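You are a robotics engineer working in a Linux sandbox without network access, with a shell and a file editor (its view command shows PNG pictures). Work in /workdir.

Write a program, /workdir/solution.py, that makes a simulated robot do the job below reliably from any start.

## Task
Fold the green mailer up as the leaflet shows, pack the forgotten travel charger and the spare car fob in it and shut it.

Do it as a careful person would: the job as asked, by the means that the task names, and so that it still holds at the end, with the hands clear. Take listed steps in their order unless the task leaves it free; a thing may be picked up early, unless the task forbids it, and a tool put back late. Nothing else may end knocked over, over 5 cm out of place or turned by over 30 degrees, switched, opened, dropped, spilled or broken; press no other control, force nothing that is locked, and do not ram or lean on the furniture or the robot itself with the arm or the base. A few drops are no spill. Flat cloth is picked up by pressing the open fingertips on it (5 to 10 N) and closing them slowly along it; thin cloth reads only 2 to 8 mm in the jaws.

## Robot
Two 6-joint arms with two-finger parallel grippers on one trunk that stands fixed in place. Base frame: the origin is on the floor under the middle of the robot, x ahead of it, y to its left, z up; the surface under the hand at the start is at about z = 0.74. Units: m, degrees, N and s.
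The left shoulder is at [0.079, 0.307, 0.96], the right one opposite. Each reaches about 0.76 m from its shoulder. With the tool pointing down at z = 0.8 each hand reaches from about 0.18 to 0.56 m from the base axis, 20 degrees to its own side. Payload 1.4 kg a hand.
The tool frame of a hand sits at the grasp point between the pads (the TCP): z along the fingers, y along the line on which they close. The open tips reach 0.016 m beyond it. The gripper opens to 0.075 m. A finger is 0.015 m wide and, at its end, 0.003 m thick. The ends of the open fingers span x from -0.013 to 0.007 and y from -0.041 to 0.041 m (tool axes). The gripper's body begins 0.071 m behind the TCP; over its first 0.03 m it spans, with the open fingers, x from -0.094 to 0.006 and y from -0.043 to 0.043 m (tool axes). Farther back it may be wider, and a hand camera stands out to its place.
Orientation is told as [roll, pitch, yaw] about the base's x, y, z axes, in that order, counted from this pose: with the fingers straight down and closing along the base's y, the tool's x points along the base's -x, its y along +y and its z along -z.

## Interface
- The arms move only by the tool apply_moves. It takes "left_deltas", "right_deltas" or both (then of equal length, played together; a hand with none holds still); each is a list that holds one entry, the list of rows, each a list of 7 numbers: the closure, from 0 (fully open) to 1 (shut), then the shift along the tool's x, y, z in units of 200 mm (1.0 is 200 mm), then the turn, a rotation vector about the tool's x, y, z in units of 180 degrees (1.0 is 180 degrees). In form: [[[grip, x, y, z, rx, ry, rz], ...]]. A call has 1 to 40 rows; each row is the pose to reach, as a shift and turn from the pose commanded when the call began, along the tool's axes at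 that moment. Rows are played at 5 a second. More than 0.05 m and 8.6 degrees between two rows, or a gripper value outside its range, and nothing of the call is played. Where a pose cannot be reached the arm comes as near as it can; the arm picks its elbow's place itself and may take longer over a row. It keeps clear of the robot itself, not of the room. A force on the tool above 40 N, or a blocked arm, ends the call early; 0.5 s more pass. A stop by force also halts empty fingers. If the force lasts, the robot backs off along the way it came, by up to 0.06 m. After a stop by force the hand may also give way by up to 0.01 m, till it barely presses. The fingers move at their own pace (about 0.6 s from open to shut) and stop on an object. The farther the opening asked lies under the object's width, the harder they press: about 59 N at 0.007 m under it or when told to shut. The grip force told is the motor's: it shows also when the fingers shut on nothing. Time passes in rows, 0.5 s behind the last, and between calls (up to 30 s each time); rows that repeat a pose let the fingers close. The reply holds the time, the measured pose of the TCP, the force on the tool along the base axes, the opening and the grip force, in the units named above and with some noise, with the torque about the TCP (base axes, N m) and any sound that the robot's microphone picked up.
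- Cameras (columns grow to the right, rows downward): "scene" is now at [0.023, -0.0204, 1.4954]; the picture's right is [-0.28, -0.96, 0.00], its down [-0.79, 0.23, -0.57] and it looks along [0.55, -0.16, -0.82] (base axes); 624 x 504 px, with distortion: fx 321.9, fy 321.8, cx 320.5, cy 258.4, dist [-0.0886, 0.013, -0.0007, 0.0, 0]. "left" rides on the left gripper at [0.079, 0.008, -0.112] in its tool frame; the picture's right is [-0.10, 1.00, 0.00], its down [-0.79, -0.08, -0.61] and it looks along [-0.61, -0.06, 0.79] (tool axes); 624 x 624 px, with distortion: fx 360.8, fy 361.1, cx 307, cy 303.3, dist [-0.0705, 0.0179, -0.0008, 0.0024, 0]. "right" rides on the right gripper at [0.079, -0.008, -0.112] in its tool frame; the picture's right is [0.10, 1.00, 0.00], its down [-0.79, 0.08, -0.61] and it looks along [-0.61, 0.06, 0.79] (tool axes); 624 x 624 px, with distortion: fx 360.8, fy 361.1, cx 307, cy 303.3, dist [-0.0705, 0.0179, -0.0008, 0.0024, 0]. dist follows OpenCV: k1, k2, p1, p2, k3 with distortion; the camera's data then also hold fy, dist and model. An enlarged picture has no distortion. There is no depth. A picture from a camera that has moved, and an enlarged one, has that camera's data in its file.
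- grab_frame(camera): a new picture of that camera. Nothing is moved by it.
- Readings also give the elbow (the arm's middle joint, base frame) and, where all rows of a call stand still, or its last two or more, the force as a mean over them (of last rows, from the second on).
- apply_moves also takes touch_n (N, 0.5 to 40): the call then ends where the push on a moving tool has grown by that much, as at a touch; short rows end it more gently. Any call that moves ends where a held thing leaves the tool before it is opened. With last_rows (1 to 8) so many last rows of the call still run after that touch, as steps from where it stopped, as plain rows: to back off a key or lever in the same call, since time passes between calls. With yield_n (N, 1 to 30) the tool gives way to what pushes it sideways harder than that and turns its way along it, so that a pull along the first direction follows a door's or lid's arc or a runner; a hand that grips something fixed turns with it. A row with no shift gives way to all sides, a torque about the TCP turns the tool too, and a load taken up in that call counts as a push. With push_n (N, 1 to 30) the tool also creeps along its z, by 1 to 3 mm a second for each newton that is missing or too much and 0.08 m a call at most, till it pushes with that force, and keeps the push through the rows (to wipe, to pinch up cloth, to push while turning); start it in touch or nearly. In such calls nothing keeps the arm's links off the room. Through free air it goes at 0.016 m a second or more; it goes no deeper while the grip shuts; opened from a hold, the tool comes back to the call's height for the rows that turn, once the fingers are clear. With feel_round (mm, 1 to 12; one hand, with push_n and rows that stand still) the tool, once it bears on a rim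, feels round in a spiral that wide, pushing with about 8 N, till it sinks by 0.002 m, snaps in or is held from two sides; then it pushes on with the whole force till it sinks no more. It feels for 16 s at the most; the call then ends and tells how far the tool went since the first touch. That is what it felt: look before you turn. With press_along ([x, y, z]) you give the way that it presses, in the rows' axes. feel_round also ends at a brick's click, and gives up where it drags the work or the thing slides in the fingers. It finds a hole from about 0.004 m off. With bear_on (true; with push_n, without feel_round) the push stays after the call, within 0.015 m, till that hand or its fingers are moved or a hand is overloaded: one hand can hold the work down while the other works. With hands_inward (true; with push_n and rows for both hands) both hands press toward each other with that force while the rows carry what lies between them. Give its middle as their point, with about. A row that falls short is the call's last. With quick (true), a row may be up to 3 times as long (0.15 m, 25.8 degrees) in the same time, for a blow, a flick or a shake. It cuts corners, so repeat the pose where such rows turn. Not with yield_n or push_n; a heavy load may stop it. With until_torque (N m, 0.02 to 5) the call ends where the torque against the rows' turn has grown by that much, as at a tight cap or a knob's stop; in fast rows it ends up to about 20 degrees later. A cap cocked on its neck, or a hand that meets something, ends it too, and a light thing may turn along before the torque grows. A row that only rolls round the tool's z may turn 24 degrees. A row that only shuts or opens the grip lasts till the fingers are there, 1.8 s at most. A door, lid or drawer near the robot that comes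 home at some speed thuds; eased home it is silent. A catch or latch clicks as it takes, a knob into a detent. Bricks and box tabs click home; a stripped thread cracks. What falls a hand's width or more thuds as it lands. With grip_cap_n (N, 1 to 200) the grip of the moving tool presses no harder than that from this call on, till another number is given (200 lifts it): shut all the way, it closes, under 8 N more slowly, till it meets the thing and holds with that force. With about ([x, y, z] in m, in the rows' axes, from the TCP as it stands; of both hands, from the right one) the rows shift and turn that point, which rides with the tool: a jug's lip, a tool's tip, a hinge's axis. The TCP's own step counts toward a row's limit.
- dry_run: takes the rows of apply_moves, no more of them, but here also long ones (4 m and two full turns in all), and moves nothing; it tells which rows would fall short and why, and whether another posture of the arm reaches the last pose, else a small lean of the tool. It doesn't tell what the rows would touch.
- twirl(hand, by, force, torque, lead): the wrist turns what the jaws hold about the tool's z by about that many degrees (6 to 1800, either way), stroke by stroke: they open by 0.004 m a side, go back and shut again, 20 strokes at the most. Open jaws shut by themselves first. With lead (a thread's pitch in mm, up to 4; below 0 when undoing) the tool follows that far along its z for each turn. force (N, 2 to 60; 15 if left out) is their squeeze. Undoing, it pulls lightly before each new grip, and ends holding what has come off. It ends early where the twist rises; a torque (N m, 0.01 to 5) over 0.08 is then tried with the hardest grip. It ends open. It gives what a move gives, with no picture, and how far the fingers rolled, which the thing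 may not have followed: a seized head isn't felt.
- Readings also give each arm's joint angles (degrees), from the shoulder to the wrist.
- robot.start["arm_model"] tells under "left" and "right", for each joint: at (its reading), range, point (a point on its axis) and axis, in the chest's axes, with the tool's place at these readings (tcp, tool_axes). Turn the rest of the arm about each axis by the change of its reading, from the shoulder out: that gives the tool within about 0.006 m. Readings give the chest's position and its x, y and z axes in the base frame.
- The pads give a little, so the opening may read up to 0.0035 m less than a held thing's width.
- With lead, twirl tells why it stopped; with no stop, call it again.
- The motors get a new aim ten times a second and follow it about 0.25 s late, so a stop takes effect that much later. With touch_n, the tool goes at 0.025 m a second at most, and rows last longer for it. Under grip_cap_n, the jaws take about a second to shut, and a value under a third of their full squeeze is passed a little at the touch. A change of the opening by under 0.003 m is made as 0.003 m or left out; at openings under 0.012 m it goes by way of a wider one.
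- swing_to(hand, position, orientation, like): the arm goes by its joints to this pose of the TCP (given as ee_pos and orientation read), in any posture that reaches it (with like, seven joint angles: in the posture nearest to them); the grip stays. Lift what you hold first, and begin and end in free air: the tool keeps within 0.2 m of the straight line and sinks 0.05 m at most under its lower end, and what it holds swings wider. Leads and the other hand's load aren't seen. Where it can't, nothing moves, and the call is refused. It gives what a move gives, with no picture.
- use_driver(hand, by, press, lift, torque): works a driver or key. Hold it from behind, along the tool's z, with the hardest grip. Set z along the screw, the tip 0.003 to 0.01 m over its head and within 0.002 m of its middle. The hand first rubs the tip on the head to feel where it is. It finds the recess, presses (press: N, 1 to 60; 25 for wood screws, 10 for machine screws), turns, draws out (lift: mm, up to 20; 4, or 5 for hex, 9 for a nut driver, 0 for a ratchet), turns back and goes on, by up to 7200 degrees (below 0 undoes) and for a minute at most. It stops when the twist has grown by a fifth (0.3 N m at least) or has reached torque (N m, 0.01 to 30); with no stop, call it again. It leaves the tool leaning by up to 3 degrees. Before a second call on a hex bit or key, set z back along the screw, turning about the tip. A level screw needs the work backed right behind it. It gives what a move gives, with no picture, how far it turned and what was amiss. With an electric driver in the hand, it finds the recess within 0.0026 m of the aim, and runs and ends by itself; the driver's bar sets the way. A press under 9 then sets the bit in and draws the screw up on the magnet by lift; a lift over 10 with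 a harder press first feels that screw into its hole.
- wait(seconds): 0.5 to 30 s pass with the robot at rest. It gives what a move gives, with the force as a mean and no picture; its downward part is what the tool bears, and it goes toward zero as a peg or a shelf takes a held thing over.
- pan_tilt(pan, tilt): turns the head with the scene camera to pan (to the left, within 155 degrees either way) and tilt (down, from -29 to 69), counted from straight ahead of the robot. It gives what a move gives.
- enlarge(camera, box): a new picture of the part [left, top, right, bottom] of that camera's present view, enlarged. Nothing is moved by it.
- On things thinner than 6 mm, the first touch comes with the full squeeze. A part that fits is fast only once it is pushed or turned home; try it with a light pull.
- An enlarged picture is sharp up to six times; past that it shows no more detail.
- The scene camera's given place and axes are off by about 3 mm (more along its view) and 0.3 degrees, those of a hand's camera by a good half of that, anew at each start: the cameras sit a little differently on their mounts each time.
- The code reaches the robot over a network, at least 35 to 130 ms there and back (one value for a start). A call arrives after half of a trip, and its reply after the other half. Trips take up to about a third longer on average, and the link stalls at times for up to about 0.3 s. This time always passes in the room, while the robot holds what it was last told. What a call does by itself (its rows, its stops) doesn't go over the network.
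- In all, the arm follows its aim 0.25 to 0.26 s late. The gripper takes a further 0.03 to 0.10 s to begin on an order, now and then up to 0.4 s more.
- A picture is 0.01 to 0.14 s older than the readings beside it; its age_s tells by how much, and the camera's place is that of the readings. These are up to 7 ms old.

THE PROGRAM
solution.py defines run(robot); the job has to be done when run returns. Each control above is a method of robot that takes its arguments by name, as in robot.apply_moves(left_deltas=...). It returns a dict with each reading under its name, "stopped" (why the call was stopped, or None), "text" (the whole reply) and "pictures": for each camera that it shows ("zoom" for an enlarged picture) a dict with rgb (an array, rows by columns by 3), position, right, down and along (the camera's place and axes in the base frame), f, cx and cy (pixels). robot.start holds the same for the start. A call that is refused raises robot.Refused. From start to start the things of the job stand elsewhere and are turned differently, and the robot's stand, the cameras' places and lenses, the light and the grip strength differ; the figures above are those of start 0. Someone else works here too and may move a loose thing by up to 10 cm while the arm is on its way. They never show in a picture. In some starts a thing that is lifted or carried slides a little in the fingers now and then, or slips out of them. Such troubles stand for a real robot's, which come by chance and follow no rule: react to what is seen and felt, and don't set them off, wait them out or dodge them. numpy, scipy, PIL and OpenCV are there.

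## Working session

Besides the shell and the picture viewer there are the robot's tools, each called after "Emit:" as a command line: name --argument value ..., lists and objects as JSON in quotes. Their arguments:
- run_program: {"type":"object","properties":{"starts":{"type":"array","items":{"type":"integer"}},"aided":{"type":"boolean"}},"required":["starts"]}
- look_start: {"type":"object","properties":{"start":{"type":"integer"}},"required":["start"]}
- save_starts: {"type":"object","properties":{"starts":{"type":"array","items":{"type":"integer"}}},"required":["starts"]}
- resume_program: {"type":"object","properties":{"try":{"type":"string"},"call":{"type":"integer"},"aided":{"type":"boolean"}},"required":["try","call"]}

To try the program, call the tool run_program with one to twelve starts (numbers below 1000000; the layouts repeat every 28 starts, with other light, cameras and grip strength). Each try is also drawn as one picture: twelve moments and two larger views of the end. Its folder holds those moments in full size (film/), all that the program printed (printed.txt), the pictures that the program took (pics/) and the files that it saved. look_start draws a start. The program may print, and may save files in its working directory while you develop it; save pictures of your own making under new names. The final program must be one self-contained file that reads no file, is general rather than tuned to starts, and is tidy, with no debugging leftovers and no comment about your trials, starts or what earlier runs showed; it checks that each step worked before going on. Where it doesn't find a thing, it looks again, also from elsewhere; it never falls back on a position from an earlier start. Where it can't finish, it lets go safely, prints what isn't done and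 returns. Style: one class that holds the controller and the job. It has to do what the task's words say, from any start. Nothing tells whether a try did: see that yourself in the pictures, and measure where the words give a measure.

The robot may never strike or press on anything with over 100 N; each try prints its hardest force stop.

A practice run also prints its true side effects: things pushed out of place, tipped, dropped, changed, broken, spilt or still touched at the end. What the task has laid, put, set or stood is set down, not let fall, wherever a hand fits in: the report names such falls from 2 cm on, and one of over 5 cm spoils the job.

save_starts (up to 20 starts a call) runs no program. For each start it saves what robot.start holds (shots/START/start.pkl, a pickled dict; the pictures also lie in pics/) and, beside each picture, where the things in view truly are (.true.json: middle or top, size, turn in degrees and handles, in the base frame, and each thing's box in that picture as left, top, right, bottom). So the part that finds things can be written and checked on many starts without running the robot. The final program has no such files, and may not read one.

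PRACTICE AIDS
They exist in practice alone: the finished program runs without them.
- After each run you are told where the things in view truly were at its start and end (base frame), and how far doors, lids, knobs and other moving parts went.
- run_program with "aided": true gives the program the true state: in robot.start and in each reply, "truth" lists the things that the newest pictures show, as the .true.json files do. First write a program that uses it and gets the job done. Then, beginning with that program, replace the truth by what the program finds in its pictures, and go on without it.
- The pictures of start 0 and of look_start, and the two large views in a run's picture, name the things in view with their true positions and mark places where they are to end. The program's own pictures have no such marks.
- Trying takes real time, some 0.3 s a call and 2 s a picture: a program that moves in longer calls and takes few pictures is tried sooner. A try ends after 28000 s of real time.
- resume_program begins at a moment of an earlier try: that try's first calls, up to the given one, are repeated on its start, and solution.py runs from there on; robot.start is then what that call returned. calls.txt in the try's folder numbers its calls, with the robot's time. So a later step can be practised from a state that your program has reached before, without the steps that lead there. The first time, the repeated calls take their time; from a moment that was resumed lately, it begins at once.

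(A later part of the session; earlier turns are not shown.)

```bash
cd /workdir; ls; cat solution.py; wc -l dev/*.py
```

```text
dev
pics
runs
shots
solution.py
start0
tmp
import sys; sys.path.insert(0,'/workdir/dev')
from prim import *
def body(b):
    h,o='left','right'; zoom=lambda: b.zoom(b.oB+A(0,0,.05),.14); S=lambda p,q,**k:b.go(**{h:[side(h,W) for W in p],o:[side(o,W) for W in q]},**k)
    b.expect(L=30,T=47)
    W=pushW(28,47,gap=12); sgo(b,h,[pushW(40,50),W,(W[0]+A(0,-25,15),*W[1:3])],v=.12); b.say('released',[h])
    sgo(b,h,[edgeW(28,47,10,gap=35),edgeW(28,47,10,gap=10)],v=.15); b.say('at',[h])
    S([edgeW(32,50,10,.5),edgeW(38,65,14,1.8)],[stopW(F=1)],v=.06); b.say('T65'); b.expect(L=42,T=90)
    S([edgeW(42,90,22,2.5)],[stopW(F=2)],v=.06); b.say('T90'); b.expect(L=42,T=120)
    S([edgeW(42,120,32,3.2)],[stopW(F=2.8)],v=.06); b.say('T120'); zoom(); b.call('wait',seconds=4)
    S([edgeW(40,90,22,1),edgeW(34,66,14),edgeW(30,66,14,gap=15)],[stopW()],v=.08); b.say('off')
run=main(body,26,('045',171))
if __name__=='__main__':
    os.chdir('/tmp'); run(Fake(26))
   73 dev/blank.py
  126 dev/exp.py
   30 dev/kin.py
   70 dev/lib.py
   95 dev/model.py
   10 dev/mont.py
  241 dev/prim.py
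  645 total
```

```bash
cd /workdir; cat dev/lib.py dev/exp.py
```

```text
import numpy as np, cv2, pickle, time, os
from scipy.spatial.transform import Rotation as Rot, Slerp
R0=np.diag([-1.,1,-1])
def rpy(r,p,y): return Rot.from_euler('xyz',[r,p,y],degrees=True).as_matrix()@R0
def torpy(R): return Rot.from_matrix(R@R0).as_euler('xyz',degrees=True)
def rv(v): return Rot.from_rotvec(v).as_matrix()
def logR(R): return Rot.from_matrix(R).as_rotvec()
def rx(a): return rv([np.radians(a),0,0])
def ry(a): return rv([0,np.radians(a),0])
def rz(a): return rv([0,0,np.radians(a)])
A=lambda *a: np.array(a,float)
np.set_printoptions(precision=4,suppress=True,linewidth=200)
class Bot:
    def __init__(s,robot,cmd=None):
        s.r=robot; s.last=robot.start; s.log=[]; s.t0=time.time(); s.n=0
        s.cmd={h:[*s.pose(h),0.0 if s.last[h+'_grip_width']>0.05 else 1.0] for h in('left','right')}
        if cmd: s.cmd=cmd
    def pose(s,h): return np.array(s.last[h+'_ee_pos']),rpy(*s.last[h+'_orientation'])
    def call(s,name,**kw):
        r=getattr(s.r,name)(**kw); s.n+=1
        if 'left_ee_pos' in r: s.last=r
        s.log.append(dict(n=s.n,name=name,kw=kw,r=r,state={k:v for k,v in s.last.items() if k not in('pictures',)},cmd={h:[np.copy(x) for x in c] for h,c in s.cmd.items()},wall=time.time()-s.t0))
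        return r
    def save(s): pickle.dump(s.log,open('log.pkl','wb'))
    def interp(s,paths,v,w):
        n=max(len(p) for p in paths.values()); out={h:[] for h in paths}; cur={h:s.cmd[h] for h in paths}
        for i in range(n):
            nx={}
            for h,p in paths.items():
                q=list(p[min(i,len(p)-1)]); q+= [None]*(3-len(q))
                nx[h]=[cur[h][j] if q[j] is None else q[j] for j in range(3)]
            k=max(max(np.linalg.norm(nx[h][0]-cur[h][0])/(v/5),np.degrees(np.linalg.norm(logR(cur[h][1].T@nx[h][1])))/(w/5)) for h in paths)
            k=max(1,int(np.ceil(k-1e-6)))
            for h in paths:
                d=logR(cur[h][1].T@nx[h][1])
                for j in range(1,k+1): out[h].append([cur[h][0]+(nx[h][0]-cur[h][0])*j/k,cur[h][1]@rv(d*j/k),cur[h][2]+(nx[h][2]-cur[h][2])*j/k if getattr(s,'smooth',0) else nx[h][2]])
            cur=nx
        return out
    def move(s,left=None,right=None,v=0.15,w=40,**kw):
        paths={h:p for h,p in(('left',left),('right',right)) if p}
        rows=s.interp(paths,v,w); n=len(next(iter(rows.values())))
        for i in range(0,n,40):
            a={}
            for h in paths:
                p0,Rr,_=s.cmd[h]
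                a[h+'_deltas']=[[[float(g),*map(float,Rr.T@(p-p0)/0.2),*map(float,logR(Rr.T@R)/np.pi)] for p,R,g in rows[h][i:i+40]]]
                s.cmd[h]=rows[h][i:i+40][-1]
            r=s.call('apply_moves',**a,**kw)
            if r['stopped']:
                print('  STOP',r['stopped'])
                for h in paths: s.cmd[h]=[*s.pose(h),s.cmd[h][2]]
                break
        return r
    def rep(s,tag,hands=('left','right')):
        for h in hands:
            p,R=s.pose(h); c=s.cmd[h]
            print(f"[{s.n} t={s.last['t']} w={time.time()-s.t0:.0f}] {tag} {h[0]} p",np.round(p*1000,1),'err',np.round((p-c[0])*1000,1),np.round(np.degrees(logR(R@c[1].T)),1),'F',s.last[h+'_ft_force'],'g',s.last[h+'_grip_width'])
    def grab(s,cam): 
        r=s.call('grab_frame',camera=cam); s.truth=r.get('truth'); return r['pictures'][cam]
    def zoom(s,P,half,cam=None):
        c=cam or s.scene; x,y=project(c,np.array(P))
        h=half*c['f']/((np.array(P)-c['position'])@c['along'])
        box=[int(max(0,x-h*1.24)),int(max(0,y-h)),int(min(624,x+h*1.24)),int(min(504,y+h))]
        r=s.call('enlarge',camera='scene',box=box); s.truth=r.get('truth'); return r['pictures']['zoom']
def project(c,P):
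    d=P-np.array(c['position']); z=d@c['along']; x=d@c['right']/z; y=d@c['down']/z
    if 'dist' in c:
        k1,k2,p1,p2,k3=c['dist']; r2=x*x+y*y; k=1+k1*r2+k2*r2*r2+k3*r2**3
        x,y=x*k+2*p1*x*y+p2*(r2+2*x*x),y*k+p1*(r2+2*y*y)+2*p2*x*y
    return np.stack([c['cx']+c['f']*x,c['cy']+c.get('fy',c['f'])*y],-1)
from blank import *; from kin import *
H=('left','right'); TIP=0.016; TAB=0.74; STIFF=A(75,75,70,10.5,11,10)
def unit(v): v=np.array(v,float); return v/np.linalg.norm(v)
def frame(z,x):
    z=unit(z); x=unit(np.array(x,float)-z*(np.array(x)@z)); return np.c_[x,np.cross(z,x),z]
def lean(t,az,x):
    t=np.radians(t); az=np.radians(az); return frame((-np.sin(t)*np.cos(az),-np.sin(t)*np.sin(az),-np.cos(t)),x)
SHORT={'right front ear':'RFE','left front ear':'LFE','right back ear':'RBE','left back ear':'LBE','front wall':'F','back wall':'B','lid':'L','tuck flap':'T','right lid wing':'RW','left lid wing':'LW','right outer wall':'RO','right wall top':'RT','right inner wall':'RI','left outer wall':'LO','left wall top':'LT','left inner wall':'LI'}
class Stop(Exception): pass
class Exp(Bot):
    def __init__(s,robot,key,resume=None):
        Bot.__init__(s,robot); s.key=key; st=pickle.load(open(f'/workdir/shots/{key}/start.pkl','rb'))
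        s.K={h:Kin(st,h) for h in H}; s.z={h:np.zeros(12) for h in H}; s.ang={}; s.off={h:np.zeros(3) for h in H}; s.box=None; s.upd(robot.start)
        f=f'/workdir/dev/cal{key}.pkl'
        if os.path.exists(f): s.z=pickle.load(open(f,'rb'))
        s.q={h:joints(s.last,h) for h in H}; s.fake=isinstance(robot,Fake)
        s.fix()
        if resume:
            import glob
            l=[l for l in pickle.load(open(glob.glob(f'/workdir/runs/{resume[0]}*/log.pkl')[0],'rb')) if l['n']==resume[1]][0]
            s.cmd=l['cmd']; s.n=resume[1]; s.last=l['state']; s.upd(l['r']); s.off=l.get('off',s.off); s.ang.update(l.get('ang',{})); s.box=l.get('B',s.box); s.fix(); s.box=l.get('box',s.box); s.q={h:joints(s.last,h) for h in H}
            if not s.fake and 'left_ee_pos' in robot.start: s.last=robot.start
            if not s.fake and robot.start.get('stopped'): s.cmd.update({h:[*s.pose(h),s.cmd[h][2]] for h in H if h+'_deltas' in l['kw']})
            if s.fake: robot.st=dict(l['state']); robot.P={h:tuple(s.cmd[h][:2]) for h in H}; robot.q=dict(s.q)
    def upd(s,r):
        s.seen={}
        if getattr(s,'fake',0) and getattr(s,'live',0): return
        for t in r.get('truth',[]):
            if t['name']=='green mailer': s.box=A(*t['centre'][:2],np.radians(t['yaw'])); s.boxz=t['centre'][2]; s.tilt=t['tilt']
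            elif t['name'][13:] in SHORT: s.seen[SHORT[t['name'][13:]]]=t['now']
        if not getattr(s,'fake',0): s.ang.update(s.seen)
    def fix(s): s.B=np.array(s.box); s.RB=rz(np.degrees(s.B[2])); s.oB=A(s.B[0],s.B[1],TAB)
    def call(s,name,**kw):
        r=Bot.call(s,name,**kw); s.upd(r); s.log[-1].update(off={h:s.off[h].copy() for h in H},box=s.box,B=s.B,ang=dict(s.ang))
        for x in r.get('text','').split('\n'):
            if any(w in x for w in('reach','sound','click','thud','crack','heard')): print('  !!',x)
        if name=='apply_moves' and not getattr(s,'fake',0) and ('out of reach' in r['text'] or (r['stopped'] and not kw.get('touch_n'))): print(r['stopped']); s.say('FAIL'); raise Stop
        return r
    def corr(s,h,q):
        return s.K[h].fk(q,True)[2]@s.z[h][:6]
    def true(s,h,pt=(0,0,TIP)):
        p,R=s.pose(h); x=s.corr(h,joints(s.last,h)); R=rv(x[3:])@R
        return s.RB.T@(p+x[:3]+R@np.array(pt)-s.oB)*1000-s.off[h],s.RB.T@R
    def tocmd(s,h,P,R,pt,F=None):
        R=s.RB@R; c=s.oB+s.RB@(np.array(P)+s.off[h])/1000; p=c-R@np.array(pt)
        q,e=s.K[h].ik(p,R,s.q[h]); x=s.corr(h,q); p=p-x[:3]; R=rv(-x[3:])@R
        q,e=s.K[h].ik(p,R,q); s.q[h]=q
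        if F is not None:
            F=s.RB@np.array(F,float); q=q+s.K[h].fk(q,True)[2].T@np.r_[F,np.cross(R@np.array(pt),F)]/STIFF; p,R=s.K[h].fk(q)
        m=s.K[h].margin(q)
        if e>1e-3 or m.min()<1: print('  IK?',h,np.round(P),np.degrees(q).round(0),e)
        return p,R
    def go(s,left=None,right=None,**kw):
        a={}
        if s.fake and os.environ.get('AUDIT'):
            import model
            ideal=s.__dict__.setdefault('ideal',dict(s.cmd)); keep=s.cmd; s.cmd=ideal
            pa={h:[(s.oB+s.RB@np.array(w[0])/1000-s.RB@w[1]@np.array(w[3] if len(w)>3 and w[3] is not None else (0,0,TIP)),s.RB@w[1],w[2]) for w in p] for h,p in(('left',left),('right',right)) if p}
            rows=s.interp(pa,.06,25); s.cmd=keep; model.audit(s,rows)
            for h in rows: ideal[h]=rows[h][-1]
        for h,path in(('left',left),('right',right)):
            if path:
                a[h]=[]
                for w in path:
                    P,R,g=w[:3]; pt=w[3] if len(w)>3 and w[3] is not None else (0,0,TIP); a[h].append((*s.tocmd(h,P,R,pt,w[4] if len(w)>4 else None),g))
                s.__dict__.setdefault('want',{})[h]=(np.array(P,float),pt)
        return s.move(**a,**kw)
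    def expect(s,**k):
        if s.fake: s.ang.update(k)
    def zero(s,h,axis=2):
        P,pt=s.want[h]
        if not s.fake: s.off[h][axis]+=s.true(h,pt)[0][axis]-P[axis]
    def say(s,tag,hands=H):
        o=f"[{s.n} t{s.last['t']:.0f} w{time.time()-s.t0:.0f}] {tag} "
        for h in hands:
            if h in getattr(s,'want',{}):
                P,pt=s.want[h]; t,_=s.true(h,pt); o+=f"{h[0]}{np.round(t,0).astype(int).tolist()} e{np.round(t-P,0).astype(int).tolist()} F{np.round(s.RB.T@s.last[h+'_ft_force']).astype(int).tolist()} "
        d=s.RB.T@A(*(s.box[:2]-s.B[:2]),0)*1000
        o+=f"| box{d[:2].round(0).astype(int).tolist()}{np.degrees(s.box[2]-s.B[2]):.0f}"+(f" tilt{s.tilt}" if s.tilt else '')+' '+' '.join(f'{k}{v:.0f}' for k,v in sorted(s.seen.items()) if abs(v)>=1)
        print(o.replace(', ',','))
    def calibrate(s):
        park={'left':(A(.3,.35,.95),rpy(0,0,0),1),'right':(A(.3,-.35,.95),rpy(0,0,0),1)}; D={h:[] for h in H}
        views=[((.38,.14,.84),(0,0,-30)),((.40,.14,.84),(0,0,-90)),((.38,.16,.84),(-35,0,0)),((.42,.12,.86),(0,-25,-40)),((.32,.12,.84),(0,0,10))]
        for P,o in views:
            s.move(left=[(A(*P),rpy(*o),1)]*3,right=[(A(P[0],-P[1],P[2]),rpy(-o[0],o[1],-o[2]),1)]*3)
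            for h in H:
                c=s.grab(h); pm,Rm=s.pose(h); x,E,n=fit_hand(c,pm,s.B)
                D[h].append((c,s.K[h].fk(joints(s.last,h),True)[2],pm,Rm,*E,x))
        s.solve(D)
    def solve(s,D):
        for h in H:
            sig=np.r_[[.03]*6,[.0015]*3,[.003]*3]
            def cor(z,d): return d[1]@z[:6]+np.r_[d[3]@z[6:9],d[3]@z[9:]]
            F=lambda y: np.concatenate([((d[7]-cor(y*sig,d))/np.r_[[.001]*3,[.004]*3]) for d in D[h]]+[y])
            r=least_squares(F,np.zeros(12),loss='soft_l1'); s.z[h]=r.x*sig
            print(h,np.degrees(s.z[h][:6]).round(1),(s.z[h][6:9]*1000).round(1),[len(d[4]) for d in D[h]],'res',np.abs(r.fun[:-12]).reshape(-1,6).mean(0).round(1))
        pickle.dump(s.z,open(f'/workdir/dev/cal{s.key}.pkl','wb'))
class Fake:
    fake=True
    def __init__(s,key):
        import json
        s.start=pickle.load(open(f'/workdir/shots/{key}/start.pkl','rb')); s.start['truth']=json.load(open(f'/workdir/shots/{key}/pics/000_scene.true.json'))['things']
        s.st=dict(s.start); s.K={h:Kin(s.start,h) for h in H}; s.P={h:(np.array(s.st[h+'_ee_pos']),rpy(*s.st[h+'_orientation'])) for h in H}; s.q={h:joints(s.st,h) for h in H}; s.trace=[]
    def apply_moves(s,**kw):
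        s.st=dict(s.st,text='')
        for h in H:
            if h+'_deltas' in kw:
                p0,R=s.P[h]; bad=None
                for row in kw[h+'_deltas'][0]:
                    p=p0+R@row[1:4]*.2; Rr=R@rv(np.array(row[4:])*np.pi); s.q[h],e=s.K[h].ik(p,Rr,s.q[h]); m=s.K[h].margin(s.q[h])
                    if e>1e-3 or m.min()<1: bad=(h,p.round(3),np.degrees(s.q[h]).round(0))
                if bad: s.st['text']+=f'out of reach {bad}\n'
                s.P[h]=(p,Rr); s.st[h+'_ee_pos']=p; s.st[h+'_orientation']=torpy(Rr); s.st[h+'_joint angles']=np.insert(np.degrees(s.q[h]),2,0); n=len(kw[h+'_deltas'][0])
        s.st['t']+=n*.2+.55
        return s.st
    def __getattr__(s,k): return lambda **kw: dict(s.st,text='',pictures={**s.start['pictures'],'zoom':s.start['pictures']['scene']})

def main(body,key=4,resume=None):
    def run(robot):
        b=Exp(robot,key,resume)
        b.live=1
        try: b.scene=b.grab('scene'); body(b)
        except Stop: pass
        finally:
            if not b.fake: b.save()
    return run
```

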